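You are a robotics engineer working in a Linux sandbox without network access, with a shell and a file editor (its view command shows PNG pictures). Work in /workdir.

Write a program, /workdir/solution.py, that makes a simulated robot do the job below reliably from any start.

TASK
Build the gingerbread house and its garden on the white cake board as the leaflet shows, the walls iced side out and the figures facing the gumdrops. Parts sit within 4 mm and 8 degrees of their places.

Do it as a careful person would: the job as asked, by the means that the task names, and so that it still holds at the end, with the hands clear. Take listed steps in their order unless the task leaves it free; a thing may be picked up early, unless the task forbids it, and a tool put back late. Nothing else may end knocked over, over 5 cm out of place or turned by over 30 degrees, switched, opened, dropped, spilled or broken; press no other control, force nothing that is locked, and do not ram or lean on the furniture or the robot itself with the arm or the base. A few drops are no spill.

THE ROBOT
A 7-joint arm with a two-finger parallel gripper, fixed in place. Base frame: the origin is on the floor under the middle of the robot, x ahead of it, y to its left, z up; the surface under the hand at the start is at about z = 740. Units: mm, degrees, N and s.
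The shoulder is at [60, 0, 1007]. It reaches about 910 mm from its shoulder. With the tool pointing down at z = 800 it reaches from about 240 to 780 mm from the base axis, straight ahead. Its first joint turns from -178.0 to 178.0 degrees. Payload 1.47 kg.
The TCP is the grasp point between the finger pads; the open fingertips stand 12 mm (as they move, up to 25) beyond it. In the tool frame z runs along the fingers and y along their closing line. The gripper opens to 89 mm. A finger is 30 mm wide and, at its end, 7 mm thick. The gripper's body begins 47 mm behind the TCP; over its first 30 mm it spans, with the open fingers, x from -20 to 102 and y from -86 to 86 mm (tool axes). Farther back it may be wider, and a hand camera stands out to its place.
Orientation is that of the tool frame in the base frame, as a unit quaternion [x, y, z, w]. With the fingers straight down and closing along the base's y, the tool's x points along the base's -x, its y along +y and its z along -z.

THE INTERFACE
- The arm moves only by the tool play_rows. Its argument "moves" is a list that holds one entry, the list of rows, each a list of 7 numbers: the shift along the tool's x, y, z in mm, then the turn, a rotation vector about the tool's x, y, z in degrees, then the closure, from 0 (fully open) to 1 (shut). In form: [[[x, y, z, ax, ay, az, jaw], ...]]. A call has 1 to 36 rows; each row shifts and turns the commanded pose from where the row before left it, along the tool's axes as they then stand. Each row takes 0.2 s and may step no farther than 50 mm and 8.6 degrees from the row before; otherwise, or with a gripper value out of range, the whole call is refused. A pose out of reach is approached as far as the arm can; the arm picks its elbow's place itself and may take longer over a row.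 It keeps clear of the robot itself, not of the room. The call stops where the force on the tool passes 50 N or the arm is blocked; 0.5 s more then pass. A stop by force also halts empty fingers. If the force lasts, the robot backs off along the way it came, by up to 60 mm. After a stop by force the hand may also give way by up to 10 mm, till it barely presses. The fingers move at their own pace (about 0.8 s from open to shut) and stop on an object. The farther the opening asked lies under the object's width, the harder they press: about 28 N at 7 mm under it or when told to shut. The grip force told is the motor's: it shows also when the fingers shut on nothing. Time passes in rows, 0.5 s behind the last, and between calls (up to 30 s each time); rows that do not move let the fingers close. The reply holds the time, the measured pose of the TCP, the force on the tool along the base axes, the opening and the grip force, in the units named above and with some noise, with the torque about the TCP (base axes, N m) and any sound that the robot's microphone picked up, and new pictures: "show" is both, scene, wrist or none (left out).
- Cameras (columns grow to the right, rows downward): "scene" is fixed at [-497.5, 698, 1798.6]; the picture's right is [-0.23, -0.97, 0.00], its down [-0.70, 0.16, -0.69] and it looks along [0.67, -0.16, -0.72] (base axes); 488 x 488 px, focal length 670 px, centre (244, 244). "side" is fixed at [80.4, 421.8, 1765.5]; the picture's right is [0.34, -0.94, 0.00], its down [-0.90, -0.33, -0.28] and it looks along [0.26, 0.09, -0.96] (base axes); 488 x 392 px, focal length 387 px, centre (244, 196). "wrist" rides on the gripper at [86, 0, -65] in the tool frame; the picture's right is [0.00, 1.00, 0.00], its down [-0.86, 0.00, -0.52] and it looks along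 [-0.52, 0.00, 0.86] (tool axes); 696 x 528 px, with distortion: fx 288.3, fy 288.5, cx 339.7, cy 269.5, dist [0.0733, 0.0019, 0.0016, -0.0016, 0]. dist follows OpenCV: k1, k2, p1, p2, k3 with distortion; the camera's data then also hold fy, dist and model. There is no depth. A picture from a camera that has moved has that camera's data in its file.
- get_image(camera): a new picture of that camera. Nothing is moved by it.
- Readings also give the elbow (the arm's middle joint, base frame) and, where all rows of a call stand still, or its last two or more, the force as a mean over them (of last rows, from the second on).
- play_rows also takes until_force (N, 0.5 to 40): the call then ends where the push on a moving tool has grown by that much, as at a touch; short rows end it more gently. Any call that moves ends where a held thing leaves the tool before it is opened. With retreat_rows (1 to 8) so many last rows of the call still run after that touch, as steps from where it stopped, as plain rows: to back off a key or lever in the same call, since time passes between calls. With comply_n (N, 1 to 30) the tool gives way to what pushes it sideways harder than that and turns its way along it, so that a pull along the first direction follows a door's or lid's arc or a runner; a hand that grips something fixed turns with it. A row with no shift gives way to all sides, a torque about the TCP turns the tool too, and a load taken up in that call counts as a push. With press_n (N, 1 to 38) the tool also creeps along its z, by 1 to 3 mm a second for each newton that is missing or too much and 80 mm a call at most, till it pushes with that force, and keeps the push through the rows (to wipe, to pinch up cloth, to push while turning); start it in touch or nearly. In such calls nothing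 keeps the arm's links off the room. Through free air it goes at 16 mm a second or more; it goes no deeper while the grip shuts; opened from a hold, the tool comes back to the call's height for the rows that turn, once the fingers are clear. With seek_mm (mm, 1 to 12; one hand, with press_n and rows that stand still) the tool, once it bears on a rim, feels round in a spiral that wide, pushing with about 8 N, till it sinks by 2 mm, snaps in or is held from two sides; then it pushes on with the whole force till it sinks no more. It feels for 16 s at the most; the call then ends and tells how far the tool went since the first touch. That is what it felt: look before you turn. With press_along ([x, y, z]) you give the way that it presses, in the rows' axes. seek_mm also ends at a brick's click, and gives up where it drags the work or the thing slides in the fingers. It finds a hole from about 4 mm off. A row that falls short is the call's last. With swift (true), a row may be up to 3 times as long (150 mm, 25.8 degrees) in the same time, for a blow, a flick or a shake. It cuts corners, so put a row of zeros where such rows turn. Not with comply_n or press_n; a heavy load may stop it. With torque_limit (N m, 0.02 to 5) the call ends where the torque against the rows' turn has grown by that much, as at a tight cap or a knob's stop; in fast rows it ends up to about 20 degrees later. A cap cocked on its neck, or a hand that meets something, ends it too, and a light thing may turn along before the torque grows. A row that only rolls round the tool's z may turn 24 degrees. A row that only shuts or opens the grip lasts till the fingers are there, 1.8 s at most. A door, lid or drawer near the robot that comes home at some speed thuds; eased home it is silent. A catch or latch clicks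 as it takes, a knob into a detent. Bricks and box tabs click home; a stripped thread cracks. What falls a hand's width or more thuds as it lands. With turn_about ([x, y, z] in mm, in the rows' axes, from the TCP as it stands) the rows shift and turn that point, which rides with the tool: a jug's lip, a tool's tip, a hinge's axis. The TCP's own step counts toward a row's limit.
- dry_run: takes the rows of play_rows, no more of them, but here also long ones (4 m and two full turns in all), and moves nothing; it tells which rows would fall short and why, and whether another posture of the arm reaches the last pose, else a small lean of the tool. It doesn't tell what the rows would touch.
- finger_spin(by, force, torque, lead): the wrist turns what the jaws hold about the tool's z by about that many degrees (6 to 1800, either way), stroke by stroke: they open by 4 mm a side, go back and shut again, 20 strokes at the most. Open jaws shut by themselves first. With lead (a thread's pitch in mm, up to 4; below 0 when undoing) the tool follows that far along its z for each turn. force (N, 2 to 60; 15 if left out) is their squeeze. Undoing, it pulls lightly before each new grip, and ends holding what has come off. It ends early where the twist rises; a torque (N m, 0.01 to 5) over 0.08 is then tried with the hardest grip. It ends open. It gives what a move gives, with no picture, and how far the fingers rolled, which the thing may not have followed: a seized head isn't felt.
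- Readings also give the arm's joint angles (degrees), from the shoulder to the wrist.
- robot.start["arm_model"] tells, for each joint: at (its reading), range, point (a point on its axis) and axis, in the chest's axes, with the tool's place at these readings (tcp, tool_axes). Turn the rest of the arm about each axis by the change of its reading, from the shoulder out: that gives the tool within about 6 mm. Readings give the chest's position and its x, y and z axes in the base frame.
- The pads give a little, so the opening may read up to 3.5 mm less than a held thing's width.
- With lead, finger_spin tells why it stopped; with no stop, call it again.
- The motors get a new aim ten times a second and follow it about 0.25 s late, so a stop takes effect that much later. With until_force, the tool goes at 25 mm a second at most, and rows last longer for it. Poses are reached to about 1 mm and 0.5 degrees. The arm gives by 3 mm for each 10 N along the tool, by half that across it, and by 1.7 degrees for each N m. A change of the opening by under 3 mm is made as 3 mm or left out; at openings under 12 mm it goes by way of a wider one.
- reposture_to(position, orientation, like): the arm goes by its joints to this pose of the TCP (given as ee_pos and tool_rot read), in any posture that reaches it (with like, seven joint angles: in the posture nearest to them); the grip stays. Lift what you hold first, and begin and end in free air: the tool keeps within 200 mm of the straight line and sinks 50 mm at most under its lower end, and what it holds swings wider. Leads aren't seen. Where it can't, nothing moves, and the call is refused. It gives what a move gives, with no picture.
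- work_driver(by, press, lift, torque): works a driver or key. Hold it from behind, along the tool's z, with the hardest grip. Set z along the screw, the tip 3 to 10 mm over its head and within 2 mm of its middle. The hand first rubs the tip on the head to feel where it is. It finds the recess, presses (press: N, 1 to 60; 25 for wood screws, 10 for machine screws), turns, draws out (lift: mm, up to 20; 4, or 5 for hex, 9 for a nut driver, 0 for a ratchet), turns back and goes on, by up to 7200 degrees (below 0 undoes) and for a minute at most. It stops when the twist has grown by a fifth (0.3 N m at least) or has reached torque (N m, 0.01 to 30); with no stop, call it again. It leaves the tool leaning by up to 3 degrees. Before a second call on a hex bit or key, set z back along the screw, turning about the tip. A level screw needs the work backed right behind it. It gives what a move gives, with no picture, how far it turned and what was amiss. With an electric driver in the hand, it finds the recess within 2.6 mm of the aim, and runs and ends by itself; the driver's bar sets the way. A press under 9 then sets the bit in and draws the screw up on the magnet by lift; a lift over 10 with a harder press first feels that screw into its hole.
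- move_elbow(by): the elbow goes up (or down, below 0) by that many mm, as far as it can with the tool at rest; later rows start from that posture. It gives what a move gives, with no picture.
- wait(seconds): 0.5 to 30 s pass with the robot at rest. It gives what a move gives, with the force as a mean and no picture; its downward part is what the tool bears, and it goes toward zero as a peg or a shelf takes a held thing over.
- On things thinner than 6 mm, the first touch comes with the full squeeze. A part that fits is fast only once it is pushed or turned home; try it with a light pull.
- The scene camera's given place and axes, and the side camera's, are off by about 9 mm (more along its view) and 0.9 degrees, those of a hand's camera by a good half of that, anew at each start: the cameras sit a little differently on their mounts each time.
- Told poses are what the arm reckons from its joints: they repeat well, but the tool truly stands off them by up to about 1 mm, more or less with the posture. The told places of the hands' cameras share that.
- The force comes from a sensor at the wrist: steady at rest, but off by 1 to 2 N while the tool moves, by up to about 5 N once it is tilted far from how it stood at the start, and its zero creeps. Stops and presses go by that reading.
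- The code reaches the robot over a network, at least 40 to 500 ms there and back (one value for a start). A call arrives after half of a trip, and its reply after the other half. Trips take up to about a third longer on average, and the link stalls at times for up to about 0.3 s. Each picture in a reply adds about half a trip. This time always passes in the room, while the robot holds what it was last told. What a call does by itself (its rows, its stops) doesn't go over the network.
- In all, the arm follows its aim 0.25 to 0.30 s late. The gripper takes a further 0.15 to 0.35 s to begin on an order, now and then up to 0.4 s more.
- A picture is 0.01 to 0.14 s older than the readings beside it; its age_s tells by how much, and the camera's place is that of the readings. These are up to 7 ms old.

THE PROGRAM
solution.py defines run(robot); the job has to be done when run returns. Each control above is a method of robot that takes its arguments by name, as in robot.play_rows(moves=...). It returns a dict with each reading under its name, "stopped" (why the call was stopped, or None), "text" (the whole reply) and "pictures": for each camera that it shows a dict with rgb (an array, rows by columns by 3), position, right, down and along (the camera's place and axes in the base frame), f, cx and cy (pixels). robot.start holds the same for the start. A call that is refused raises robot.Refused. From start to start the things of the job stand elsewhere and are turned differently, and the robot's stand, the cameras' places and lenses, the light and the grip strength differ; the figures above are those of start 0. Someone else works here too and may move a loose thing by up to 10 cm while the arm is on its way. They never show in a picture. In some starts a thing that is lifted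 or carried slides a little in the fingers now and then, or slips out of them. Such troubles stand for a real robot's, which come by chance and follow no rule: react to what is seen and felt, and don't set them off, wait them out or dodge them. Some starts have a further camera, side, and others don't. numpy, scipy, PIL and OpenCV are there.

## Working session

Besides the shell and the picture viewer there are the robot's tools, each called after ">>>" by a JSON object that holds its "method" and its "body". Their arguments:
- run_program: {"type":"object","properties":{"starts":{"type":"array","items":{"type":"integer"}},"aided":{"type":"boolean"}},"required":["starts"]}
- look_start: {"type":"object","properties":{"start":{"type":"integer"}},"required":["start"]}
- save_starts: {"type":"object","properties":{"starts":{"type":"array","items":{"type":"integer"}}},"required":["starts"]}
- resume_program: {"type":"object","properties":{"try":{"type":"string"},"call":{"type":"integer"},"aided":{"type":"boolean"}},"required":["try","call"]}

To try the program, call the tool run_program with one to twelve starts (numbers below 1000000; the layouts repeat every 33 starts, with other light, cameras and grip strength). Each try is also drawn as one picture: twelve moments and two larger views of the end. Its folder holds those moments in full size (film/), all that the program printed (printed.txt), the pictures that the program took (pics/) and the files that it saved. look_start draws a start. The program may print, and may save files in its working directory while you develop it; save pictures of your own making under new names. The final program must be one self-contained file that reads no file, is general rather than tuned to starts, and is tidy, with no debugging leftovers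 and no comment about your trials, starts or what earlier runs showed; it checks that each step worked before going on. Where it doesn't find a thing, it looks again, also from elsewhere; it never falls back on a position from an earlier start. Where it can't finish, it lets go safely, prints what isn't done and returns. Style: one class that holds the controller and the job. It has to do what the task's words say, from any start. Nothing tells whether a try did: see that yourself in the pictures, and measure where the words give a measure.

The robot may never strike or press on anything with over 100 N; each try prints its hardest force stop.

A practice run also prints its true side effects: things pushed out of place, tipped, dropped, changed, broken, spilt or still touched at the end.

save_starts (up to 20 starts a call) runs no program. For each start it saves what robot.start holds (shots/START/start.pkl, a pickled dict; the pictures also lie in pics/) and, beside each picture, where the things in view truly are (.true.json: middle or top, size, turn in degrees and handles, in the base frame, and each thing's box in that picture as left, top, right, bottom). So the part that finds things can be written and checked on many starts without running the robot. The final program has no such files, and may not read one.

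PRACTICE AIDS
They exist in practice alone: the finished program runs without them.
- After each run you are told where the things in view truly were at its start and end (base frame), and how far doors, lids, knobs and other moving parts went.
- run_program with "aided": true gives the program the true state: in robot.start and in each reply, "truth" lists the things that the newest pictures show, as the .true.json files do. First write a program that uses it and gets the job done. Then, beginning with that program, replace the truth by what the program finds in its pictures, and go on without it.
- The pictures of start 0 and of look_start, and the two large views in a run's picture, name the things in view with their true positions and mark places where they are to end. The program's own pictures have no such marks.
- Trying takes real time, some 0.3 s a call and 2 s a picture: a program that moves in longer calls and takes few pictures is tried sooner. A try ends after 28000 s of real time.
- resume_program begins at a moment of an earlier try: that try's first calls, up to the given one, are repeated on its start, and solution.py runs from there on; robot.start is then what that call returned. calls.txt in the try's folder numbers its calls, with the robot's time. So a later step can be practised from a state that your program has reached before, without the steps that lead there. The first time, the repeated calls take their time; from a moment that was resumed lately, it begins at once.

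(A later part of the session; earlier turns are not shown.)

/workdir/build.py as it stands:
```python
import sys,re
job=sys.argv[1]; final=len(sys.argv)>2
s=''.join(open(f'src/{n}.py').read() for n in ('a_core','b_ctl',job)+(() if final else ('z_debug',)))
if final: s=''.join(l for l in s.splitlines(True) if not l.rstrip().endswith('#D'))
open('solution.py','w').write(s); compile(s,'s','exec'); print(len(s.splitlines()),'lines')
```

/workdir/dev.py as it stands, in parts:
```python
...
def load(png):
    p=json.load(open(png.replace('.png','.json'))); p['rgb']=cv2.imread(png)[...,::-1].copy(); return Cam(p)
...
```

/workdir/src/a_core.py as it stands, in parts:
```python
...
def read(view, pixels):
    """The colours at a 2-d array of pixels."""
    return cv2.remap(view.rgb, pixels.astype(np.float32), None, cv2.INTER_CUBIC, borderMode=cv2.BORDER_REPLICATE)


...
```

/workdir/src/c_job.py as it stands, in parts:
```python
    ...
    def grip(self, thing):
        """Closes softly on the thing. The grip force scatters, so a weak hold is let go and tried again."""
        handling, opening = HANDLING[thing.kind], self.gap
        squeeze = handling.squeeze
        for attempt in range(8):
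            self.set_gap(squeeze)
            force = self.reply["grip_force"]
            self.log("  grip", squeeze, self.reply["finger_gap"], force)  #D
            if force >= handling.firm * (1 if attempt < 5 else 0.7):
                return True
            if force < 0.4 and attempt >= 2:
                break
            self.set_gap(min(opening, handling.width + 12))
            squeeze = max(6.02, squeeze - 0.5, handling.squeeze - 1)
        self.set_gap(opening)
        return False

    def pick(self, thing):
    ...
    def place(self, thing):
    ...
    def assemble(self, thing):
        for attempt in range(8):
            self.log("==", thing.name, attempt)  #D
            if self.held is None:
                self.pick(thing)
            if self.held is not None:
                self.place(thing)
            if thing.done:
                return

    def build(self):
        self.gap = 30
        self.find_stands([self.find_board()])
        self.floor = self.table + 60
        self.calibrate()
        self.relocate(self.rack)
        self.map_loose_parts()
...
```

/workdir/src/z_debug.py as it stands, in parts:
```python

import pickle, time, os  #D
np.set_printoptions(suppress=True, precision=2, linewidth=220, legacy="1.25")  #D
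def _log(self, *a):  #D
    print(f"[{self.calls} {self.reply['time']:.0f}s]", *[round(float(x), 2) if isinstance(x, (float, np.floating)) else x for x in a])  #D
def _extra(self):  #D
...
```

View /workdir/start0/pics/000_scene.png

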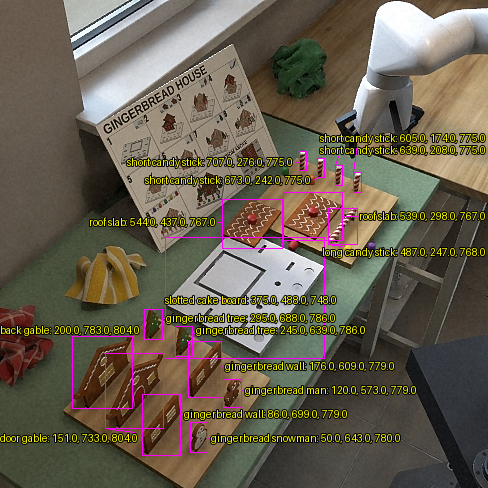

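```bash
cd /workdir && python - <<'E'
s=open('src/z_debug.py').read()
s=s.replace("""    print(f"[{self.calls} {self.reply['time']:.0f}s]", *[round(float(x), 2) if isinstance(x, (float, np.floating)) else x for x in a])  #D""",
"""    print(f"[{self.calls} {self.reply['time']:.0f}s]", *[round(float(x), 2) if isinstance(x, (float, np.floating)) else x for x in a], file=open('log.txt', 'a'))  #D""")
s=s.replace("import pickle, time, os  #D","import pickle, time, os, traceback  #D")
open('src/z_debug.py','w').write(s)
s=open('src/c_job.py').read()
s=s.replace("""            if self.held is None:
                self.pick(thing)
            if self.held is not None:
                self.place(thing)
            if thing.done:
                return
""","""            try:
                if self.held is None:
                    self.pick(thing)
                if self.held is not None:
                    self.place(thing)
            except RuntimeError as e:
                self.log("ERROR", e, traceback.format_exc()[-300:])  #D
                if self.held is not None:
                    raise
                return
            if thing.done:
                return
""").replace("for attempt in range(8):\n            self.log(\"==\"","for attempt in range(3):\n            self.log(\"==\"")
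open('src/c_job.py','w').write(s)
E
python build.py c_job
```

```text
1286 lines
```

>>> {"method": "run_program", "body": {"starts": [1,2]}}

```text
start 1: the program crashed; ended at 326 s after 179 calls; force stops 0; side effects: gh back is still touched; picture: runs/015_start1/film.png
truly, at the start (base frame, mm): slotted cake board middle [460.0, -70.0, 748.0], turned -90.0 degrees; back gable middle [545.0, 262.0, 804.0], turned -90.0 degrees; door gable middle [475.0, 262.0, 804.0], turned -90.0 degrees; gingerbread wall middle [405.0, 284.0, 779.0], turned -90.0 degrees; gingerbread wall middle [405.0, 156.0, 779.0], turned -90.0 degrees; gingerbread tree middle [545.0, 128.0, 786.0], turned -90.0 degrees; gingerbread tree middle [475.0, 128.0, 786.0], turned -90.0 degrees; gingerbread man middle [340.0, 170.0, 779.0], turned -90.0 degrees; gingerbread snowman middle [340.0, 270.0, 780.0], turned -90.0 degrees; roof slab middle [530.0, -346.0, 767.0], turned -94.0 degrees; roof slab middle [440.0, -340.0, 767.0], turned -94.0 degrees; long candy stick middle [367.0, -336.0, 768.0], turned -4.0 degrees; short candy stick middle [535.0, -482.0, 775.0], turned 86.0 degrees; short candy stick middle [487.0, -479.0, 775.0], turned 86.0 degrees; short candy stick middle [439.0, -476.0, 775.0], turned 86.0 degrees; short candy stick middle [391.0, -473.0, 775.0], turned 86.0 degrees
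truly, at the end (base frame, mm): slotted cake board middle [460.0, -70.0, 748.0], turned -90.0 degrees; back gable middle [550.0, -68.0, 817.0], turned 89.0 degrees; door gable middle [450.0, -70.0, 804.0], turned -90.0 degrees; gingerbread wall middle [405.0, 284.0, 779.0], turned -90.0 degrees; gingerbread wall middle [405.0, 156.0, 779.0], turned -90.0 degrees; gingerbread tree middle [545.0, 128.0, 786.0], turned -90.0 degrees; gingerbread tree middle [475.0, 128.0, 786.0], turned -90.0 degrees; gingerbread man middle [340.0, 170.0, 779.0], turned -90.0 degrees; gingerbread snowman middle [340.0, 270.0, 780.0], turned -90.0 degrees; roof slab middle [530.0, -346.0, 767.0], turned -94.0 degrees; roof slab middle [440.0, -340.0, 767.0], turned -94.0 degrees; long candy stick middle [367.0, -336.0, 768.0], turned -4.0 degrees; short candy stick middle [535.0, -482.0, 775.0], turned 86.0 degrees; short candy stick middle [487.0, -479.0, 775.0], turned 86.0 degrees; short candy stick middle [439.0, -476.0, 775.0], turned 86.0 degrees; short candy stick middle [391.0, -473.0, 775.0], turned 86.0 degrees
cpu 14 calls 178 shots 29
Traceback (most recent call last):
  File "solution.py", line 1268, in run
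    b.build()
    ~~~~~~~^^
  File "solution.py", line 1262, in build
    self.assemble(part)
    ~~~~~~~~~~~~~^^^^^^
  File "solution.py", line 1245, in assemble
    self.place(thing)
    ~~~~~~~~~~^^^^^^^
  File "solution.py", line 1203, in place
    self.insert(T)
    ~~~~~~~~~~~^^^
  File "solution.py", line 1162, in insert
    raise RuntimeError("it does not go into its slot")
RuntimeError: it does not go into its slot

start 2: the program crashed; ended at 308 s after 176 calls; force stops 0; side effects: gh back is still touched; picture: runs/015_start2/film.png
truly, at the start (base frame, mm): slotted cake board middle [484.0, 79.0, 748.0], turned -90.0 degrees; back gable middle [595.0, 412.0, 804.0], turned -90.0 degrees; door gable middle [525.0, 412.0, 804.0], turned -90.0 degrees; gingerbread wall middle [455.0, 434.0, 779.0], turned -90.0 degrees; gingerbread wall middle [455.0, 306.0, 779.0], turned -90.0 degrees; gingerbread tree middle [595.0, 278.0, 786.0], turned -90.0 degrees; gingerbread tree middle [525.0, 278.0, 786.0], turned -90.0 degrees; gingerbread man middle [390.0, 320.0, 779.0], turned -90.0 degrees; gingerbread snowman middle [390.0, 420.0, 780.0], turned -90.0 degrees; roof slab middle [618.0, -205.0, 767.0], turned -94.0 degrees; roof slab middle [529.0, -199.0, 767.0], turned -94.0 degrees; long candy stick middle [456.0, -194.0, 768.0], turned -4.0 degrees; short candy stick middle [622.0, -341.0, 775.0], turned 86.0 degrees; short candy stick middle [574.0, -337.0, 775.0], turned 86.0 degrees; short candy stick middle [526.0, -334.0, 775.0], turned 86.0 degrees; short candy stick middle [478.0, -331.0, 775.0], turned 86.0 degrees
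truly, at the end (base frame, mm): slotted cake board middle [484.0, 79.0, 748.0], turned -90.0 degrees; back gable middle [573.0, 74.0, 812.0], turned 90.0 degrees; door gable middle [474.0, 80.0, 804.0], turned -90.0 degrees; gingerbread wall middle [455.0, 434.0, 779.0], turned -90.0 degrees; gingerbread wall middle [455.0, 306.0, 779.0], turned -90.0 degrees; gingerbread tree middle [595.0, 278.0, 786.0], turned -90.0 degrees; gingerbread tree middle [525.0, 278.0, 786.0], turned -90.0 degrees; gingerbread man middle [390.0, 320.0, 779.0], turned -90.0 degrees; gingerbread snowman middle [390.0, 420.0, 780.0], turned -90.0 degrees; roof slab middle [618.0, -205.0, 767.0], turned -94.0 degrees; roof slab middle [529.0, -199.0, 767.0], turned -94.0 degrees; long candy stick middle [456.0, -194.0, 768.0], turned -4.0 degrees; short candy stick middle [622.0, -341.0, 775.0], turned 86.0 degrees; short candy stick middle [574.0, -337.0, 775.0], turned 86.0 degrees; short candy stick middle [526.0, -334.0, 775.0], turned 86.0 degrees; short candy stick middle [478.0, -331.0, 775.0], turned 86.0 degrees
cpu 14 calls 175 shots 27
Traceback (most recent call last):
  File "solution.py", line 1268, in run
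    b.build()
    ~~~~~~~^^
  File "solution.py", line 1262, in build
    self.assemble(part)
    ~~~~~~~~~~~~~^^^^^^
  File "solution.py", line 1245, in assemble
    self.place(thing)
    ~~~~~~~~~~^^^^^^^
  File "solution.py", line 1203, in place
    self.insert(T)
    ~~~~~~~~~~~^^^
  File "solution.py", line 1162, in insert
    raise RuntimeError("it does not go into its slot")
RuntimeError: it does not go into its slot
```

```bash
cd /workdir; ls runs/015_start1; cut -c1-230 runs/015_start1/log.txt
```

```text
calls.txt
dump.pkl
film
film.png
log.txt
pics
printed.txt
solution.py
[0 0s] guesses [(array([475.94, -43.42]), -90, 0.7), (array([462.54, -71.12]), -90, 0.5), (array([453.7 , -47.31]), -90, 0.89)]
[1 6s] elbow [-81.5, -28.8, 53.9, 114.1, 23.1, 84.5, 69.2]
[1 8s] elbow [-30.3, -15.0, 14.9, 115.1, 3.9, 79.5, 86.5] ['out of reach, approached as far as the arm can: row 1']
[2 13s] board [456.41 -67.59 748.77] -89.58 0.98
[3 16s] leaflet [274.21 183.16  -9.54] -0.41 0.84
[4 20s] tray [310.6  -24.97  -0.22] -3.62 0.84
[5 25s] rack [-289.75  -20.06   -0.93] -0.06 0.84
[11 46s] calibration [ 1.77  3.52  7.46  0.    0.   -1.23  2.2   0.66 -8.24  0.01 -0.5   1.08] [0.97, 0.98, 0.94, 0.99, 0.96, 0.99]
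[11 46s] white [158.74 156.04 152.59] [459.94 -69.34 756.23] -90.81
[13 52s] relocate rack [1.07 5.76 7.98] 0.81
[17 64s]   refresh tray [-0.15  0.78  2.37] [-0.01  0.   -1.12] 0.51
[17 64s]   spots right roof slab [(1.52, array([276.,  73.,  15.])), (1.33, array([270., -17.,  15.])), (1.18, array([ 234., -135.,   15.]))]
[17 64s]   slab right roof slab [ 529.51 -345.34  756.96] 85.5 1.01 0.6 -306.04
[17 64s]   spots left roof slab [(1.33, array([270., -17.,  15.])), (1.18, array([ 234., -135.,   15.]))]
[17 64s]   slab left roof slab [ 439.45 -341.04  757.42] 85.58 0.6 0.68 -304.42
[17 64s]   spots red gumdrop [(1.58, array([ 234., -135.,   10.]))]
[17 64s]   spots yellow gumdrop [(1.63, array([ 153., -107.,   -6.])), (0.11, array([-63., 239.,  -6.])), (0.04, array([-123.,  212.,   -6.]))]
[17 64s]   spots green gumdrop [(1.43, array([360., -36.,  10.]))]
[17 64s]   spots orange gumdrop [(1.4, array([370., -73.,  10.]))]
[17 64s]   spots purple gumdrop [(1.48, array([142.,  17.,  -6.]))]
[17 64s] == door gable 0
[17 64s]   grasp door gable 1.16 side 0.0 tilt 0.0 span 425.6 room 18.5 [  0.    -0.   105.77] 
[19 75s]   measure door gable [474.97 262.   744.04] [ 0.47 -0.64 -1.83] [-0.15  0.1  -0.11] 0.89 (0.8811050136666899, 225)
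[21 80s]   down [ 0.11  0.56 -0.58] None [-0.1, -0.3, -0.1]
[26 87s]   grip 6.02 7.2 4.4
[27 89s]   lifted [-0.6   0.26 -0.21] [ 0.25  0.14 -0.21] 4.3 [0.1, -0.3, -0.5]
[27 89s]   place door gable True side 0.0 tilt 0.14 room 25.0
[28 93s]   hold 0.71 [-0.    0.29 -0.01] [-0.27 -0.01  0.31] loose 0.86 [-1.96  0.14  0.87] [-0.53  0.1   0.38] 4.0
[28 93s] SLID
[28 93s]   refresh board [-0.09  0.25  0.12] [-0.01  0.02  0.01] 0.98
[29 95s]   hold 0.87 [-0.04 -0.21 -0.02] [-0.09 -0.01 -0.04] loose 0.89 [ 0.36 -0.25 -1.69] [-0.14 -1.2  -0.04] 4.4
[29 95s]   refresh board [-0.    0.08 -0.07] [-0.02  0.02  0.01] 0.98
[34 104s]   peck (0.0, 0.0) [ 0.01 -0.31  5.99] STOP [0.0, 0.0, -0.1]
[36 107s]   seated [-0.29 -0.71  5.8 ] STOP [-0.3, 0.4, 0.2]
[39 114s]   refresh board [-0.09 -0.33 -0.1 ] [-0.   -0.01  0.07] 0.83
[39 114s]   CHECK door gable [ 1.35  0.5  -1.51] [ 0.21  0.15 -0.54] 0.87
[39 114s] == back gable 0
[39 114s]   grasp back gable 1.15 side -0.09 tilt 0.0 span 484.35 room 25.0 [  0.    -0.   105.77] 
[41 120s]   measure back gable [544.71 262.09 744.04] [-0.61 -0.91 -1.84] [-0.19  0.07 -0.05] 0.84 (0.82238763617868, 240)
[43 125s]   down [-0.24  0.16  0.11] None [0.0, -0.3, 0.1]
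[44 127s]   grip 6.02 7.2 3.7
[45 128s]   lifted [ 0.14 -0.26 -0.01] [-0.19 -0.23  0.05] 3.4 [0.2, 0.0, -0.7]
[45 128s]   place back gable True side -180.0 tilt 0.23 room 25.0
[46 136s]   hold 0.74 [ 0.02 -0.38  0.  ] [-0.14  0.01 -0.05] loose 0.87 [-1.68 -0.48 -1.43] [-0.38 -0.18 -0.07] 3.3
[46 136s] SLID
[46 136s]   refresh board [-0.88 -0.35 -0.59] [ 0.02  0.01 -0.04] 0.98
[47 138s]   hold 0.88 [0.04 0.08 0.  ] [-0.13  0.    0.1 ] loose 0.93 [-0.07  0.05  2.16] [-0.2   0.8   0.11] 3.4
[47 138s]   refresh board [-0.13  0.06  0.1 ] [ 0.02  0.01 -0.02] 0.97
[52 146s]   peck (0.0, 0.0) [-0.64 -0.53  8.76] STOP [0.1, -0.6, -0.2]
[57 154s]   peck (0.2, 0.0) [-0.44 -0.52  9.8 ] STOP [0.2, -0.3, -0.3]
[63 162s]   peck (0.2, 0.0) [ 0.21 -0.17 10.3 ] STOP [0.1, -0.3, 0.0]
[69 170s]   peck (0.4, 0.2) [0.85 0.09 9.8 ] STOP [-0.1, -0.1, -0.6]
[75 179s]   peck (-0.2, 0.4) [-0.3   0.53  9.2 ] STOP [0.4, -0.5, -0.2]
[81 187s]   peck (0.4, 0.2) [0.75 0.19 9.8 ] STOP [0.2, -0.3, -0.1]
[87 195s]   peck (-1.2, 0.2) [-0.51  0.92 10.7 ] STOP [0.1, 0.3, -0.2]
[93 204s]   peck (-1.2, 0.0) [-1.29 -0.88  8.41] STOP [0.2, -0.2, -0.6]
[99 213s]   peck (0.2, 0.0) [-0.31 -0.09  9.69] STOP [0.2, -0.2, -0.1]
[105 221s]   peck (-1.2, 0.4) [-1.4   0.22  9.51] STOP [0.5, -0.1, -0.5]
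[109 227s]   peck (0.4, -0.4) [ 0.04 -0.34  9.59] STOP [-0.1, -0.4, 0.0]
[112 232s]   peck (1.6, 0.0) [ 1.1  -0.15  9.9 ] STOP [0.1, -0.5, -0.3]
[118 240s]   peck (0.4, 1.0) [ 0.53  1.64 11.31] STOP [-0.2, -0.4, -0.4]
[124 248s]   peck (1.8, 0.0) [ 3.3  -0.64  9.69] STOP [0.1, 0.0, -0.7]
[130 258s]   peck (1.8, 0.0) [ 2.15 -0.5   8.7 ] STOP [-0.2, -0.5, -0.3]
[136 266s]   peck (0.6, -1.2) [-0.04 -1.34  9.4 ] STOP [0.0, -0.4, -0.2]
[142 274s]   peck (1.6, 0.6) [ 0.73  0.87 11.6 ] STOP [0.2, 0.1, -0.2]
[148 283s]   peck (0.8, -1.0) [ 1.45 -0.52  9.5 ] STOP [-0.2, -0.1, -0.6]
[154 291s]   peck (-1.2, 0.6) [-1.9   0.98 10.52] STOP [-0.3, 0.0, 0.0]
[160 300s]   peck (-1.0, 0.6) [-1.35  0.24  8.78] STOP [-0.1, -0.4, -0.7]
[163 305s]   peck (0.8, -1.2) [ 1.12 -0.68  9.2 ] STOP [-0.2, -0.5, -0.3]
[169 313s]   peck (1.6, 0.8) [ 2.23 -0.1  11.59] STOP [0.0, 0.3, 0.5]
[171 316s]   peck (1.6, 0.8) [1.79 0.54 9.9 ] STOP [0.1, -0.3, -0.3]
[177 325s]   peck (0.2, 0.6) [0.48 0.72 9.6 ] STOP [0.0, -0.3, 0.1]
[178 326s] ERROR it does not go into its slot lution.py", line 1245, in assemble
    self.place(thing)
    ~~~~~~~~~~^^^^^^^
  File "solution.py", line 1203, in place
    self.insert(T)
    ~~~~~~~~~~~^^^
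  File "solution.py", line 1162, in insert
    raise RuntimeError("it does not go into its slot")
RuntimeError: it does not go into its slot
```

```bash
cd /workdir && grep -v spots runs/015_start2/log.txt | cut -c1-230 | tail -62
```

```text
[11 45s] calibration [ 0.47 -1.48 -6.5   0.    0.    0.13 -1.7  -0.76  6.92  0.27  0.33  0.01] [0.99, 0.99, 0.98, 0.99, 0.99, 0.99]
[11 45s] white [162.75 169.84 180.33] [484.5   78.79 755.79] -89.85
[13 51s] relocate rack [ 1.14 -2.27 -8.4 ] 0.85
[17 64s]   refresh tray [ 0.61  0.03 -5.46] [ 0.01  0.   -0.04] 0.88
[17 64s]   slab right roof slab [ 529.27 -198.69  755.84] 85.91 0.58 0.95 -780.99
[17 64s]   slab left roof slab [ 619.42 -205.09  755.79] 85.81 0.36 0.92 -595.98
[17 64s] == door gable 0
[17 64s]   grasp door gable 1.81 side 179.8 tilt 0.0 span 552.62 room 18.5 [ -0.    -0.   105.77] 
[19 74s]   measure door gable [526.07 411.41 744.73] [ 0.07  0.86 -0.16] [ 0.55 -0.02  0.17] 0.84 (0.8994173229952567, 212)
[21 79s]   down [-0.14 -0.06  0.6 ] None [0.0, 0.2, -0.2]
[22 80s]   grip 6.02 7.1 3.4
[23 82s]   lifted [ 0.04  0.16 -0.29] [0.18 0.06 0.04] 3.4 [0.1, 0.4, -0.9]
[23 82s]   place door gable True side -180.0 tilt 0.06 room 25.0
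[24 86s]   hold 0.77 [-0.02  0.26 -0.01] [ 0.1  -0.01  0.02] loose 0.78 [-0.37  0.27  0.45] [0.3  0.19 0.07] 4.0
[24 86s]   refresh board [-0.12 -0.29 -0.07] [-0.    0.02 -0.02] 0.98
[29 95s]   peck (0.0, 0.0) [-0.13  0.14  5.9 ] None [0.2, 0.2, -0.8]
[30 97s]   seated [ 0.22  0.99 -1.2 ] STOP [0.1, 0.1, 0.2]
[33 104s]   refresh board [0.22 0.06 0.21] [-0.02 -0.01  0.04] 0.96
[33 104s]   CHECK door gable [ 0.07  0.24 -0.85] [ 0.15  0.08 -0.41] 0.8
[33 104s] == back gable 0
[33 104s]   grasp back gable 1.39 side 179.77 tilt 0.0 span 605.93 room 25.0 [ -0.    -0.   105.77] 
[35 111s]   measure back gable [594.86 410.95 744.97] [ 0.46 -0.35  0.08] [-0.07  0.03 -0.08] 0.78 (0.8456699766373457, 195)
[37 116s]   down [-0.1   0.61  0.64] None [0.1, 0.2, -0.1]
[42 123s]   grip 6.02 7.1 3.2
[43 124s]   lifted [-0.21 -0.31  0.16] [ 0.15  0.27 -0.27] 3.2 [-0.1, 0.1, -0.8]
[43 124s]   place back gable True side 0.0 tilt 0.27 room 25.0
[44 132s]   hold 0.7 [ 0.04 -0.35  0.01] [ 0.06  0.02 -0.07] loose 0.76 [-0.55 -0.36  0.32] [ 0.03  2.91 -0.1 ] 3.3
[44 132s]   refresh board [-0.12  0.37  0.07] [-0.   -0.01 -0.03] 0.97
[49 140s]   peck (0.0, 0.0) [0.03 0.09 7.87] STOP [0.0, 0.4, -0.1]
[55 147s]   peck (-0.4, 0.0) [-0.59 -0.6  11.2 ] STOP [0.1, 0.1, -0.1]
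[61 155s]   peck (0.6, 0.0) [0.41 0.1  9.1 ] STOP [0.2, 0.5, 0.1]
[67 163s]   peck (-0.6, 0.2) [0.01 0.1  9.  ] STOP [0.3, 0.5, -0.6]
[73 172s]   peck (-0.8, 0.2) [-0.49  0.3   9.4 ] STOP [0.2, 0.2, -0.4]
[79 179s]   peck (1.0, 0.0) [ 1.07 -0.64 12.2 ] STOP [0.6, 0.2, -0.7]
[84 186s]   peck (-1.2, 0.0) [-1.23  0.36  7.7 ] STOP [0.3, 0.5, -0.1]
[88 192s]   peck (1.0, 0.4) [ 1.42 -0.19  9.5 ] STOP [0.4, 0.4, -0.3]
[94 200s]   peck (0.8, 0.4) [1.1  1.28 9.8 ] STOP [0.3, 0.4, -0.1]
[100 208s]   peck (0.4, -0.6) [ 0.65 -0.86  9.6 ] STOP [-0.2, 0.2, 0.1]
[106 216s]   peck (0.6, 0.6) [0.96 0.55 9.4 ] STOP [0.0, 0.6, 0.1]
[112 224s]   peck (-1.4, -0.4) [-2.32  0.03  9.3 ] STOP [0.2, 0.3, 0.0]
[116 229s]   peck (-1.2, -0.4) [-1.  -0.1  9.8] STOP [0.4, 0.7, 0.3]
[122 237s]   peck (0.0, -1.0) [-0.14 -1.02  9.3 ] STOP [0.0, 0.5, 0.1]
[126 243s]   peck (0.0, 1.0) [-0.67  0.79  9.2 ] STOP [0.1, 0.4, 0.0]
[132 251s]   peck (0.2, 1.0) [0.32 0.19 9.7 ] STOP [0.0, 0.4, -0.1]
[138 259s]   peck (-1.4, -0.8) [-1.04 -0.95  9.5 ] STOP [0.1, 0.6, 0.0]
[144 267s]   peck (0.2, 1.4) [0.64 1.72 9.4 ] STOP [0.1, 0.5, -0.1]
[150 275s]   peck (2.0, 0.2) [ 2.07 -0.35  9.7 ] STOP [0.1, 0.2, -0.1]
[155 281s]   peck (-1.8, -0.4) [-1.73 -0.34  9.9 ] STOP [0.3, 0.8, 0.6]
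[159 287s]   peck (0.0, 1.4) [-0.03  1.05  9.5 ] STOP [0.4, 0.3, 0.3]
[162 291s]   peck (2.0, 0.8) [2.84 0.71 9.4 ] STOP [0.0, 0.3, -0.3]
[168 299s]   peck (1.8, 0.8) [ 2.41 -0.19  9.8 ] STOP [0.2, 0.3, 0.1]
[174 307s]   peck (-1.6, 1.0) [-1.69  1.12 10.1 ] STOP [0.3, 0.5, 0.2]
[175 308s] ERROR it does not go into its slot lution.py", line 1245, in assemble
    self.place(thing)
    ~~~~~~~~~~^^^^^^^
  File "solution.py", line 1203, in place
    self.insert(T)
    ~~~~~~~~~~~^^^
  File "solution.py", line 1162, in insert
    raise RuntimeError("it does not go into its slot")
RuntimeError: it does not go into its slot
```

```bash
cd /workdir && sed -n 28,70p runs/015_start1/calls.txt | cut -c1-260; ls runs/015_start1/pics | tail -20; ls runs/015_start1/film
```

```text
28 88.6 s play_rows
29 93.1 s play_rows
30 95.1 s play_rows
31 97.1 s play_rows
32 98.5 s play_rows
33 99.8 s play_rows
34 101.1 s play_rows
35 104.3 s play_rows
36 105.7 s play_rows
37 107.1 s play_rows
38 108.7 s play_rows
39 110.9 s play_rows
40 113.9 s play_rows
41 117.5 s play_rows
42 120.3 s play_rows
43 121.7 s play_rows
44 125.2 s play_rows
45 126.7 s play_rows
46 128.5 s play_rows
47 136.2 s play_rows
48 138.0 s play_rows
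49 139.8 s play_rows
50 141.2 s play_rows
51 142.5 s play_rows
52 143.8 s play_rows
53 146.2 s play_rows
54 147.4 s play_rows
55 148.7 s play_rows
56 150.0 s play_rows
57 151.3 s play_rows
58 153.5 s play_rows
59 154.6 s play_rows
60 156.0 s play_rows
61 157.3 s play_rows
62 158.6 s play_rows
63 159.9 s play_rows
64 161.6 s play_rows
65 162.7 s play_rows
66 164.0 s play_rows
67 165.3 s play_rows
68 166.7 s play_rows
69 168.0 s play_rows
70 170.0 s play_rows
028_wrist.json
028_wrist.png
030_wrist.json
030_wrist.png
041_wrist.json
041_wrist.png
043_wrist.json
043_wrist.png
054_wrist.json
054_wrist.png
056_wrist.json
056_wrist.png
057_wrist.json
057_wrist.png
059_wrist.json
059_wrist.png
065_wrist.json
065_wrist.png
067_wrist.json
067_wrist.png
00_0s.png
01_20s.png
02_44s.png
03_72s.png
04_93s.png
05_111s.png
06_136s.png
07_162s.png
08_191s.png
09_237s.png
10_278s.png
11_326s.png
```

```bash
cd /workdir && python show.py 015_start1 "back gable" 40-48 500
```

```text
6
```

View /workdir/v/a.png

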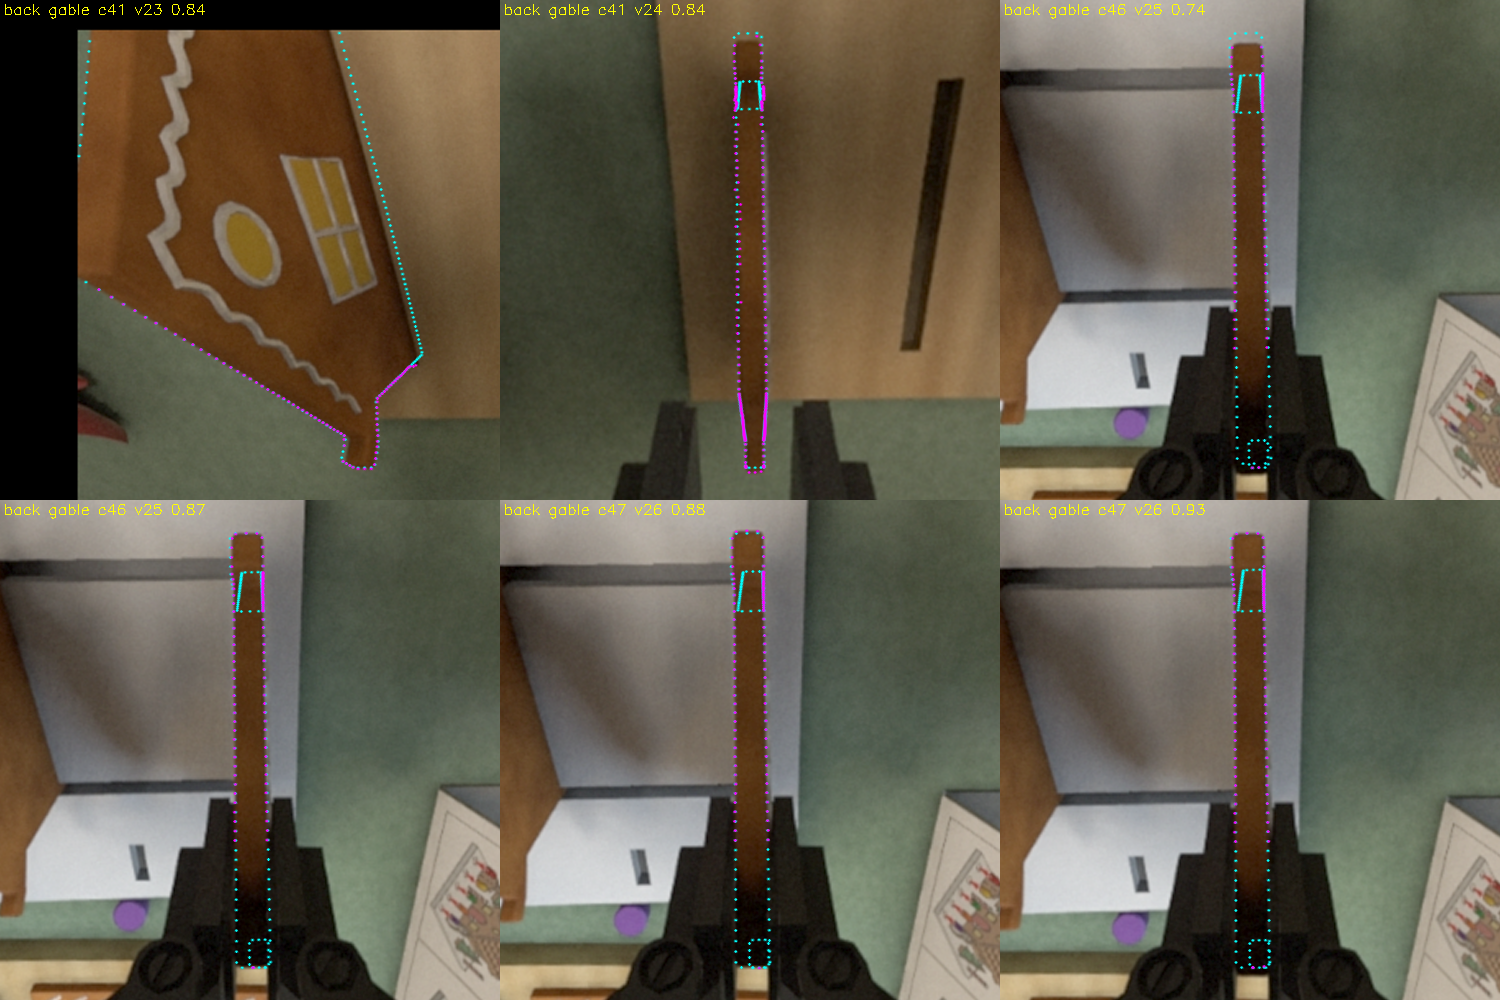

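```bash
cd /workdir && cat > solution.py <<'E'
import numpy as np, pickle
from scipy.spatial.transform import Rotation as R
def run(robot):
    out=[]
    def go(tag,rows,**k):
        r=robot.play_rows(moves=[[list(map(float,x)) for x in rows]],show="none",**k)
        out.append((tag,r['time'],r['ee_pos'],r['tool_rot'],r['wrist_force'],r['stopped'],r['joint angles'],r['text'])); return r
    Z=[0,0,0,0,0,0,0.7]
    go('init',[[0,0,10,0,0,0,.7]]*3+[Z]*2)
    for i in range(8): go('still',[Z])
    for i in range(4): go('still5',[Z]*5)
    for i in range(4):
        r=robot.wait(seconds=1.0); out.append(('wait',r['time'],r['ee_pos'],r['tool_rot'],r['wrist_force'],r['stopped'],r['joint angles'],r['text']))
    for i in range(6):
        go('down',[[0,0,.75,0,0,0,.7]]*8); go('up',[[0,0,-3,0,0,0,.7]]*2)
    for i in range(10): go('creep',[[0,0,.5,0,0,0,.7]])
    for i in range(10): go('side',[[0.3,0,0,0,0,0,.7]])
    for f in (1.0,0.7,0.5):
        for i in range(5):
            go(f'fdown{f}',[[0,0,.75,0,0,0,.7]]*16,until_force=f); go('up',[[0,0,-3,0,0,0,.7]]*4)
    for i in range(4):
        go('ftilt1.0',[[0.4,0,.6,0,0.4,0,.7]]*12,until_force=1.0); go('up',[[-1.2,0,-1.8,0,-1.2,0,.7]]*4)
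    pickle.dump(out,open('out.pkl','wb'))
E
```

```text
(no output)
```

>>> {"method": "run_program", "body": {"starts": [0]}}

```text
start 0: the program ran to its end; ended at 160 s after 87 calls; force stops 0; side effects: none; picture: runs/016_start0/film.png
truly, at the start (base frame, mm): slotted cake board middle [375.0, 488.0, 748.0], turned -45.0 degrees; back gable middle [200.0, 783.0, 804.0], turned -45.0 degrees; door gable middle [151.0, 733.0, 804.0], turned -45.0 degrees; gingerbread wall middle [86.0, 699.0, 779.0], turned -45.0 degrees; gingerbread wall middle [176.0, 609.0, 779.0], turned -45.0 degrees; gingerbread tree middle [295.0, 688.0, 786.0], turned -45.0 degrees; gingerbread tree middle [245.0, 639.0, 786.0], turned -45.0 degrees; gingerbread man middle [120.0, 573.0, 779.0], turned -45.0 degrees; gingerbread snowman middle [50.0, 643.0, 780.0], turned -45.0 degrees; roof slab middle [544.0, 437.0, 767.0], turned 138.0 degrees; roof slab middle [539.0, 298.0, 767.0], turned -45.0 degrees; long candy stick middle [487.0, 247.0, 768.0], turned 45.0 degrees; short candy stick middle [707.0, 276.0, 775.0], turned 135.0 degrees; short candy stick middle [673.0, 242.0, 775.0], turned 135.0 degrees; short candy stick middle [639.0, 208.0, 775.0], turned 135.0 degrees; short candy stick middle [605.0, 174.0, 775.0], turned 135.0 degrees
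truly, at the end (base frame, mm): slotted cake board middle [375.0, 488.0, 748.0], turned -45.0 degrees; back gable middle [200.0, 783.0, 804.0], turned -45.0 degrees; door gable middle [151.0, 733.0, 804.0], turned -45.0 degrees; gingerbread wall middle [86.0, 699.0, 779.0], turned -45.0 degrees; gingerbread wall middle [176.0, 609.0, 779.0], turned -45.0 degrees; gingerbread tree middle [295.0, 688.0, 786.0], turned -45.0 degrees; gingerbread tree middle [245.0, 639.0, 786.0], turned -45.0 degrees; gingerbread man middle [120.0, 573.0, 779.0], turned -45.0 degrees; gingerbread snowman middle [50.0, 643.0, 780.0], turned -45.0 degrees; roof slab middle [544.0, 437.0, 767.0], turned 138.0 degrees; roof slab middle [539.0, 298.0, 767.0], turned -45.0 degrees; long candy stick middle [487.0, 247.0, 768.0], turned 45.0 degrees; short candy stick middle [707.0, 276.0, 775.0], turned 135.0 degrees; short candy stick middle [673.0, 242.0, 775.0], turned 135.0 degrees; short candy stick middle [639.0, 208.0, 775.0], turned 135.0 degrees; short candy stick middle [605.0, 174.0, 775.0], turned 135.0 degrees
```

```bash
cd /workdir && python - <<'E'
import pickle,glob,numpy as np
from scipy.spatial.transform import Rotation as R
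np.set_printoptions(suppress=True,precision=2,linewidth=200)
o=pickle.load(open(sorted(glob.glob('runs/*/out.pkl'))[-1],'rb'))
p0=np.array([468.9,213.8,962.2]); R0=R.from_quat([0,1,0,0])
for t in o: print(f"{t[0]:9s}{t[1]:6.1f}",R0.inv().apply(t[2]-p0),(R0.inv()*R.from_quat(t[3])).as_rotvec(degrees=True),t[4],t[5] or '')
print(o[3][7]); print(o[3][3])
E
```

```text
init        1.7 [ 0.1 -0.1 -0.4] [0. 0. 0.] [0.0, 0.1, 0.2] 
still       2.7 [ 0.  -0.1 -0.5] [0. 0. 0.] [0.0, 0.1, 0.3] 
still       3.6 [ 0.  -0.1 -0.5] [0. 0. 0.] [0.1, 0.3, 0.1] 
still       4.6 [ 0.  -0.1 -0.5] [0. 0. 0.] [0.1, 0.0, 0.3] 
still       5.6 [ 0.  -0.1 -0.5] [0. 0. 0.] [-0.1, 0.1, 0.3] 
still       6.5 [ 0.  -0.1 -0.5] [0. 0. 0.] [-0.1, 0.0, 0.4] 
still       7.5 [ 0.  -0.1 -0.5] [0. 0. 0.] [-0.1, 0.0, 0.3] 
still       8.5 [ 0.  -0.1 -0.5] [0. 0. 0.] [0.0, -0.1, 0.3] 
still       9.4 [ 0.  -0.1 -0.5] [0. 0. 0.] [-0.1, 0.0, 0.3] 
still5     11.2 [ 0.  -0.1 -0.5] [0. 0. 0.] [-0.2, 0.2, 0.1] 
still5     12.9 [ 0.  -0.1 -0.5] [0. 0. 0.] [0.0, 0.0, 0.2] 
still5     14.7 [ 0.  -0.1 -0.4] [0. 0. 0.] [0.0, 0.0, 0.2] 
still5     16.5 [ 0.  -0.1 -0.5] [0. 0. 0.] [-0.1, 0.0, 0.2] 
wait       18.2 [ 0.  -0.1 -0.5] [0. 0. 0.] [0.0, 0.0, 0.2] 
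wait       19.9 [ 0.  -0.1 -0.5] [0. 0. 0.] [0.0, 0.0, 0.1] 
wait       21.6 [ 0.  -0.1 -0.5] [0. 0. 0.] [-0.2, 0.0, 0.1] 
wait       23.4 [ 0.  -0.1 -0.5] [0. 0. 0.] [-0.1, 0.0, 0.2] 
down       25.8 [-0.1  0.1  6.2] [0.11 0.11 0.  ] [-0.1, 0.2, 0.1] 
up         26.9 [-0.2 -0.1  0.2] [0. 0. 0.] [-0.3, 0.0, -0.1] 
down       29.3 [ 0.1 -0.1  7. ] [0.11 0.11 0.  ] [-0.2, 0.2, 0.1] 
up         30.5 [-0.1 -0.2  0.8] [0. 0. 0.] [-0.1, 0.1, -0.1] 
down       32.9 [-0.1 -0.1  7. ] [0. 0. 0.] [-0.2, 0.1, 0.2] 
up         34.0 [ 0.1 -0.3  1.4] [0. 0. 0.] [-0.1, 0.1, 0.0] 
down       36.4 [-0.2  0.   7.3] [0. 0. 0.] [0.1, 0.2, 0.2] 
up         37.5 [-0.3 -0.2  1. ] [0. 0. 0.] [0.0, 0.2, -0.1] 
down       39.9 [-0.2 -0.1  8.3] [0.11 0.11 0.  ] [-0.2, 0.1, 0.0] 
up         41.1 [-0.4 -0.3  1.9] [0. 0. 0.] [-0.3, -0.1, -0.2] 
down       43.5 [-0.4 -0.1  8. ] [0.11 0.   0.  ] [-0.1, 0.2, -0.1] 
up         44.6 [-0.5 -0.2  2.2] [0. 0. 0.] [-0.2, 0.1, -0.2] 
creep      45.6 [-0.5 -0.2  2.6] [0. 0. 0.] [0.0, 0.1, -0.1] 
creep      46.5 [-0.4 -0.3  3.6] [0. 0. 0.] [-0.2, 0.0, -0.1] 
creep      47.5 [-0.4 -0.3  3.5] [0. 0. 0.] [-0.2, 0.0, 0.1] 
creep      48.5 [-0.4 -0.2  4.7] [0. 0. 0.] [0.1, 0.0, 0.1] 
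creep      49.4 [-0.4 -0.2  4.6] [0. 0. 0.] [0.0, 0.1, 0.0] 
creep      50.4 [-0.3 -0.4  5.6] [0. 0. 0.] [-0.2, 0.1, 0.0] 
creep      51.4 [-0.3 -0.4  5.5] [0. 0. 0.] [0.0, 0.0, 0.1] 
creep      52.3 [-0.4 -0.3  6.7] [0. 0. 0.] [-0.3, 0.2, 0.1] 
creep      53.3 [-0.4 -0.3  6.5] [0. 0. 0.] [-0.2, 0.2, 0.0] 
creep      54.2 [-0.1 -0.3  7.5] [0. 0. 0.] [-0.1, 0.2, -0.1] 
side       55.2 [0.8 0.  7.3] [0. 0. 0.] [0.0, 0.2, 0.1] 
side       56.2 [ 0.7 -0.1  7.4] [0. 0. 0.] [-0.1, 0.2, -0.1] 
side       57.1 [ 0.7 -0.1  7.4] [0. 0. 0.] [0.0, 0.2, 0.0] 
side       58.1 [ 0.7 -0.1  7.4] [0. 0. 0.] [-0.1, 0.2, 0.0] 
side       59.0 [1.8 0.1 7.7] [0. 0. 0.] [-0.1, 0.2, -0.1] 
side       60.0 [1.7 0.  7.7] [0. 0. 0.] [-0.1, 0.2, -0.1] 
side       61.0 [1.7 0.  7.7] [0. 0. 0.] [0.0, 0.2, 0.0] 
side       62.0 [2.8 0.5 7.6] [0. 0. 0.] [0.1, 0.1, -0.1] 
side       62.9 [2.8 0.4 7.6] [0. 0. 0.] [0.0, 0.1, -0.1] 
side       63.9 [2.8 0.3 7.6] [0. 0. 0.] [0.2, 0.2, -0.1] 
fdown1.0   67.9 [ 2.6  0.2 20.1] [0.11 0.   0.  ] [0.1, 0.1, 0.0] 
up         69.5 [2.9 0.2 8.1] [0. 0. 0.] [0.1, 0.0, -0.2] 
fdown1.0   73.4 [ 3.  -0.1 20.9] [0.11 0.11 0.  ] [0.0, 0.2, 0.0] 
up         75.0 [2.9 0.  8.7] [0. 0. 0.] [0.3, 0.2, -0.2] 
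fdown1.0   79.0 [ 3.2 -0.2 22. ] [0.11 0.11 0.  ] [0.0, 0.0, -0.1] 
up         80.5 [2.9 0.4 9.8] [0. 0. 0.] [0.0, 0.1, -0.3] 
fdown1.0   84.5 [ 3.2  0.3 22.7] [0.11 0.11 0.  ] [0.0, 0.1, -0.2] 
up         86.1 [ 3.   0.3 10.1] [0. 0. 0.] [0.0, 0.1, -0.4] 
fdown1.0   90.0 [ 3.4  0.1 23.7] [0.11 0.11 0.  ] [0.1, 0.1, -0.3] 
up         91.6 [ 2.9  0.  11.4] [0. 0. 0.] [0.0, 0.1, -0.2] 
fdown0.7   95.5 [ 2.9 -0.2 24.7] [0.11 0.11 0.  ] [0.2, 0.1, -0.1] 
up         97.1 [ 3.4 -0.2 11.7] [0. 0. 0.] [0.0, 0.0, -0.3] 
fdown0.7  101.1 [ 3.2  0.3 25. ] [0. 0. 0.] [0.0, 0.2, 0.0] 
up        102.6 [ 3.4  0.1 13. ] [0. 0. 0.] [-0.1, 0.0, -0.3] 
fdown0.7  106.6 [ 3.1  0.1 26.3] [0.11 0.11 0.  ] [0.1, 0.1, -0.2] 
up        108.2 [ 3.3  0.  13.7] [0. 0. 0.] [0.1, -0.1, -0.2] 
fdown0.7  112.1 [ 3.   0.2 26.3] [0. 0. 0.] [0.1, 0.0, -0.1] 
up        113.7 [ 3.1  0.1 14.1] [0. 0. 0.] [0.0, 0.0, -0.3] 
fdown0.7  117.7 [ 2.8  0.2 27.7] [0. 0. 0.] [0.2, 0.1, -0.2] 
up        119.2 [ 3.1  0.  15.5] [0. 0. 0.] [0.1, -0.1, -0.1] 
fdown0.5  123.2 [ 3.2 -0.1 27.8] [0. 0. 0.] [-0.1, 0.0, -0.2] 
up        124.8 [ 3.2 -0.2 16.1] [0. 0. 0.] [0.0, -0.1, -0.3] 
fdown0.5  128.7 [ 3.  -0.2 29.3] [0. 0. 0.] [0.0, 0.0, -0.1] 
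up        130.3 [ 3.   0.1 16.8] [0. 0. 0.] [0.1, -0.1, -0.4] 
fdown0.5  131.9 [ 3.1 -0.1 19.6] [0.11 0.11 0.  ] [0.0, 0.0, -0.2] stopped in row 5: the force on the tool changed by as much as was asked; the commanded pose now lies on the row's line, as far along as the tool got
up        133.5 [ 3.4 -0.3  6.5] [0. 0. 0.] [0.0, 0.1, -0.4] 
fdown0.5  134.8 [3.2 0.  7.9] [0. 0. 0.] [0.0, 0.1, -0.2] stopped in row 3: the force on the tool changed by as much as was asked; the commanded pose now lies on the row's line, as far along as the tool got
up        136.3 [ 3.1  0.1 -4.7] [0. 0. 0.] [-0.1, 0.1, -0.4] 
fdown0.5  139.4 [ 3.1 -0.1  3.7] [0. 0. 0.] [0.0, -0.1, -0.1] stopped in row 12: the force on the tool changed by as much as was asked; the commanded pose now lies on the row's line, as far along as the tool got
up        141.0 [ 2.9 -0.1 -9.1] [0. 0. 0.] [0.0, -0.1, -0.3] 
ftilt1.0  144.2 [ 7.5 -0.2 -1.7] [-0.11  4.81  0.11] [0.2, -0.2, -0.1] 
up        145.8 [ 3.3  0.  -8.2] [0.   0.23 0.11] [0.1, 0.1, -0.1] 
ftilt1.0  148.9 [ 7.8  0.2 -1.5] [-0.11  4.81  0.  ] [0.0, -0.2, -0.2] 
up        150.5 [ 3.2  0.  -8.6] [0.23 0.23 0.  ] [-0.2, 0.0, 0.0] 
ftilt1.0  153.7 [ 8.  -0.1 -2.2] [ 0.23  4.7  -0.11] [0.1, 0.2, -0.1] 
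up        155.2 [ 2.8  0.1 -8.9] [ 0.   -0.11 -0.11] [-0.1, 0.0, 0.1] 
ftilt1.0  158.4 [ 7.4  0.  -2. ] [0.11 4.7  0.  ] [0.2, 0.2, -0.3] 
up        159.9 [ 3.   0.4 -8.7] [-0.11  0.    0.  ] [-0.2, 0.3, 0.0] 
time: 4.6
ee_pos: [468.9, 213.7, 962.7]
tool_rot: [0.0, 1.0, 0.0, 0.0]
wrist_force: [0.1, 0.0, 0.3]
mean force: [-0.01, 0.03, 0.23]
moment: [-0.01, 0.01, -0.01]
finger_gap: 26.5
grip_force: 0.0
joint angles: [27.1, -1.1, 0.5, 119.0, 0.0, 62.2, -152.4]
elbow: [101.0, 22.0, 1300.8]
joints allow a turn about the tool's z of: [320.0, -20.0]
chest position: [0.0, -0.1, 1007.0]
chest axes: [[1.0, 0.0, 0.0], [0.0, 1.0, 0.0], [0.0, 0.0, 1.0]]
[0.0, 1.0, 0.0, 0.0]
```

```bash
cd /workdir && cat > solution.py <<'E'
import numpy as np, pickle
def run(robot):
    out=[]
    def go(tag,rows,**k):
        rows=[list(map(float,x)) for x in rows]
        r=robot.play_rows(moves=[rows],show="none",**k)
        out.append((tag,rows,r['ee_pos'],r['tool_rot'],r['finger_gap'],r['stopped'],r['joint angles'])); return r
    J=0.7; Z=[0,0,0,0,0,0,J]
    go('init',[[0,0,0,0,0,8,J]]*8+[Z]*2)
    for i in range(24): go('x',[[0.2,0,0,0,0,0,J]])
    for i in range(16): go('rx',[[0,0,0,0.1,0,0,J]])
    for i in range(16): go('rz',[[0,0,0,0,0,0.1,J]])
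    go('r.14mm',[[0.14,0,0,0,0,0,J]]*36)
    go('r.04d',[[0,0,0,0.04,0,0,J]]*36)
    go('r.14d',[[0,0,0,-0.14,0,0,J]]*36)
    go('r.044d',[[0,0,0,0,0,0.044,J]]*36)
    go('r.04mm',[[0.04,0,0,0,0,0,J]]*36)
    for j in (0.704,0.696,0.7,0.7004):
        go('open',[[0,0,0,0,0,0,.5]]); go(f'jaw{j}',[[0,0,0,0,0,0,j]])
    rng=np.random.default_rng(0)
    for i in range(30):
        v=np.round(rng.uniform(-1,1,6)*(8,8,4,2,2,2),1)
        go('rand',[[*v,J],Z] if i%2 else [[*v,J]])
    for i in range(6):
        v=np.round(rng.uniform(-1,1,6)*(25,25,0,0,0,7),1)
        go('big',[[*v,J]]*2+[Z]*(i%3)); go('still',[Z]); go('back',[[*-v,J]]*2+[Z]*(i%3))
    pickle.dump(out,open('out.pkl','wb'))
E
```

```text
(no output)
```

>>> {"method": "run_program", "body": {"starts": [0]}}

```text
start 0: the program ran to its end; ended at 163 s after 118 calls; force stops 0; side effects: none; picture: runs/017_start0/film.png
truly, at the start (base frame, mm): slotted cake board middle [375.0, 488.0, 748.0], turned -45.0 degrees; back gable middle [200.0, 783.0, 804.0], turned -45.0 degrees; door gable middle [151.0, 733.0, 804.0], turned -45.0 degrees; gingerbread wall middle [86.0, 699.0, 779.0], turned -45.0 degrees; gingerbread wall middle [176.0, 609.0, 779.0], turned -45.0 degrees; gingerbread tree middle [295.0, 688.0, 786.0], turned -45.0 degrees; gingerbread tree middle [245.0, 639.0, 786.0], turned -45.0 degrees; gingerbread man middle [120.0, 573.0, 779.0], turned -45.0 degrees; gingerbread snowman middle [50.0, 643.0, 780.0], turned -45.0 degrees; roof slab middle [544.0, 437.0, 767.0], turned 138.0 degrees; roof slab middle [539.0, 298.0, 767.0], turned -45.0 degrees; long candy stick middle [487.0, 247.0, 768.0], turned 45.0 degrees; short candy stick middle [707.0, 276.0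, 775.0], turned 135.0 degrees; short candy stick middle [673.0, 242.0, 775.0], turned 135.0 degrees; short candy stick middle [639.0, 208.0, 775.0], turned 135.0 degrees; short candy stick middle [605.0, 174.0, 775.0], turned 135.0 degrees
truly, at the end (base frame, mm): slotted cake board middle [375.0, 488.0, 748.0], turned -45.0 degrees; back gable middle [200.0, 783.0, 804.0], turned -45.0 degrees; door gable middle [151.0, 733.0, 804.0], turned -45.0 degrees; gingerbread wall middle [86.0, 699.0, 779.0], turned -45.0 degrees; gingerbread wall middle [176.0, 609.0, 779.0], turned -45.0 degrees; gingerbread tree middle [295.0, 688.0, 786.0], turned -45.0 degrees; gingerbread tree middle [245.0, 639.0, 786.0], turned -45.0 degrees; gingerbread man middle [120.0, 573.0, 779.0], turned -45.0 degrees; gingerbread snowman middle [50.0, 643.0, 780.0], turned -45.0 degrees; roof slab middle [544.0, 437.0, 767.0], turned 138.0 degrees; roof slab middle [539.0, 298.0, 767.0], turned -45.0 degrees; long candy stick middle [487.0, 247.0, 768.0], turned 45.0 degrees; short candy stick middle [707.0, 276.0, 775.0], turned 135.0 degrees; short candy stick middle [673.0, 242.0, 775.0], turned 135.0 degrees; short candy stick middle [639.0, 208.0, 775.0], turned 135.0 degrees; short candy stick middle [605.0, 174.0, 775.0], turned 135.0 degrees
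```

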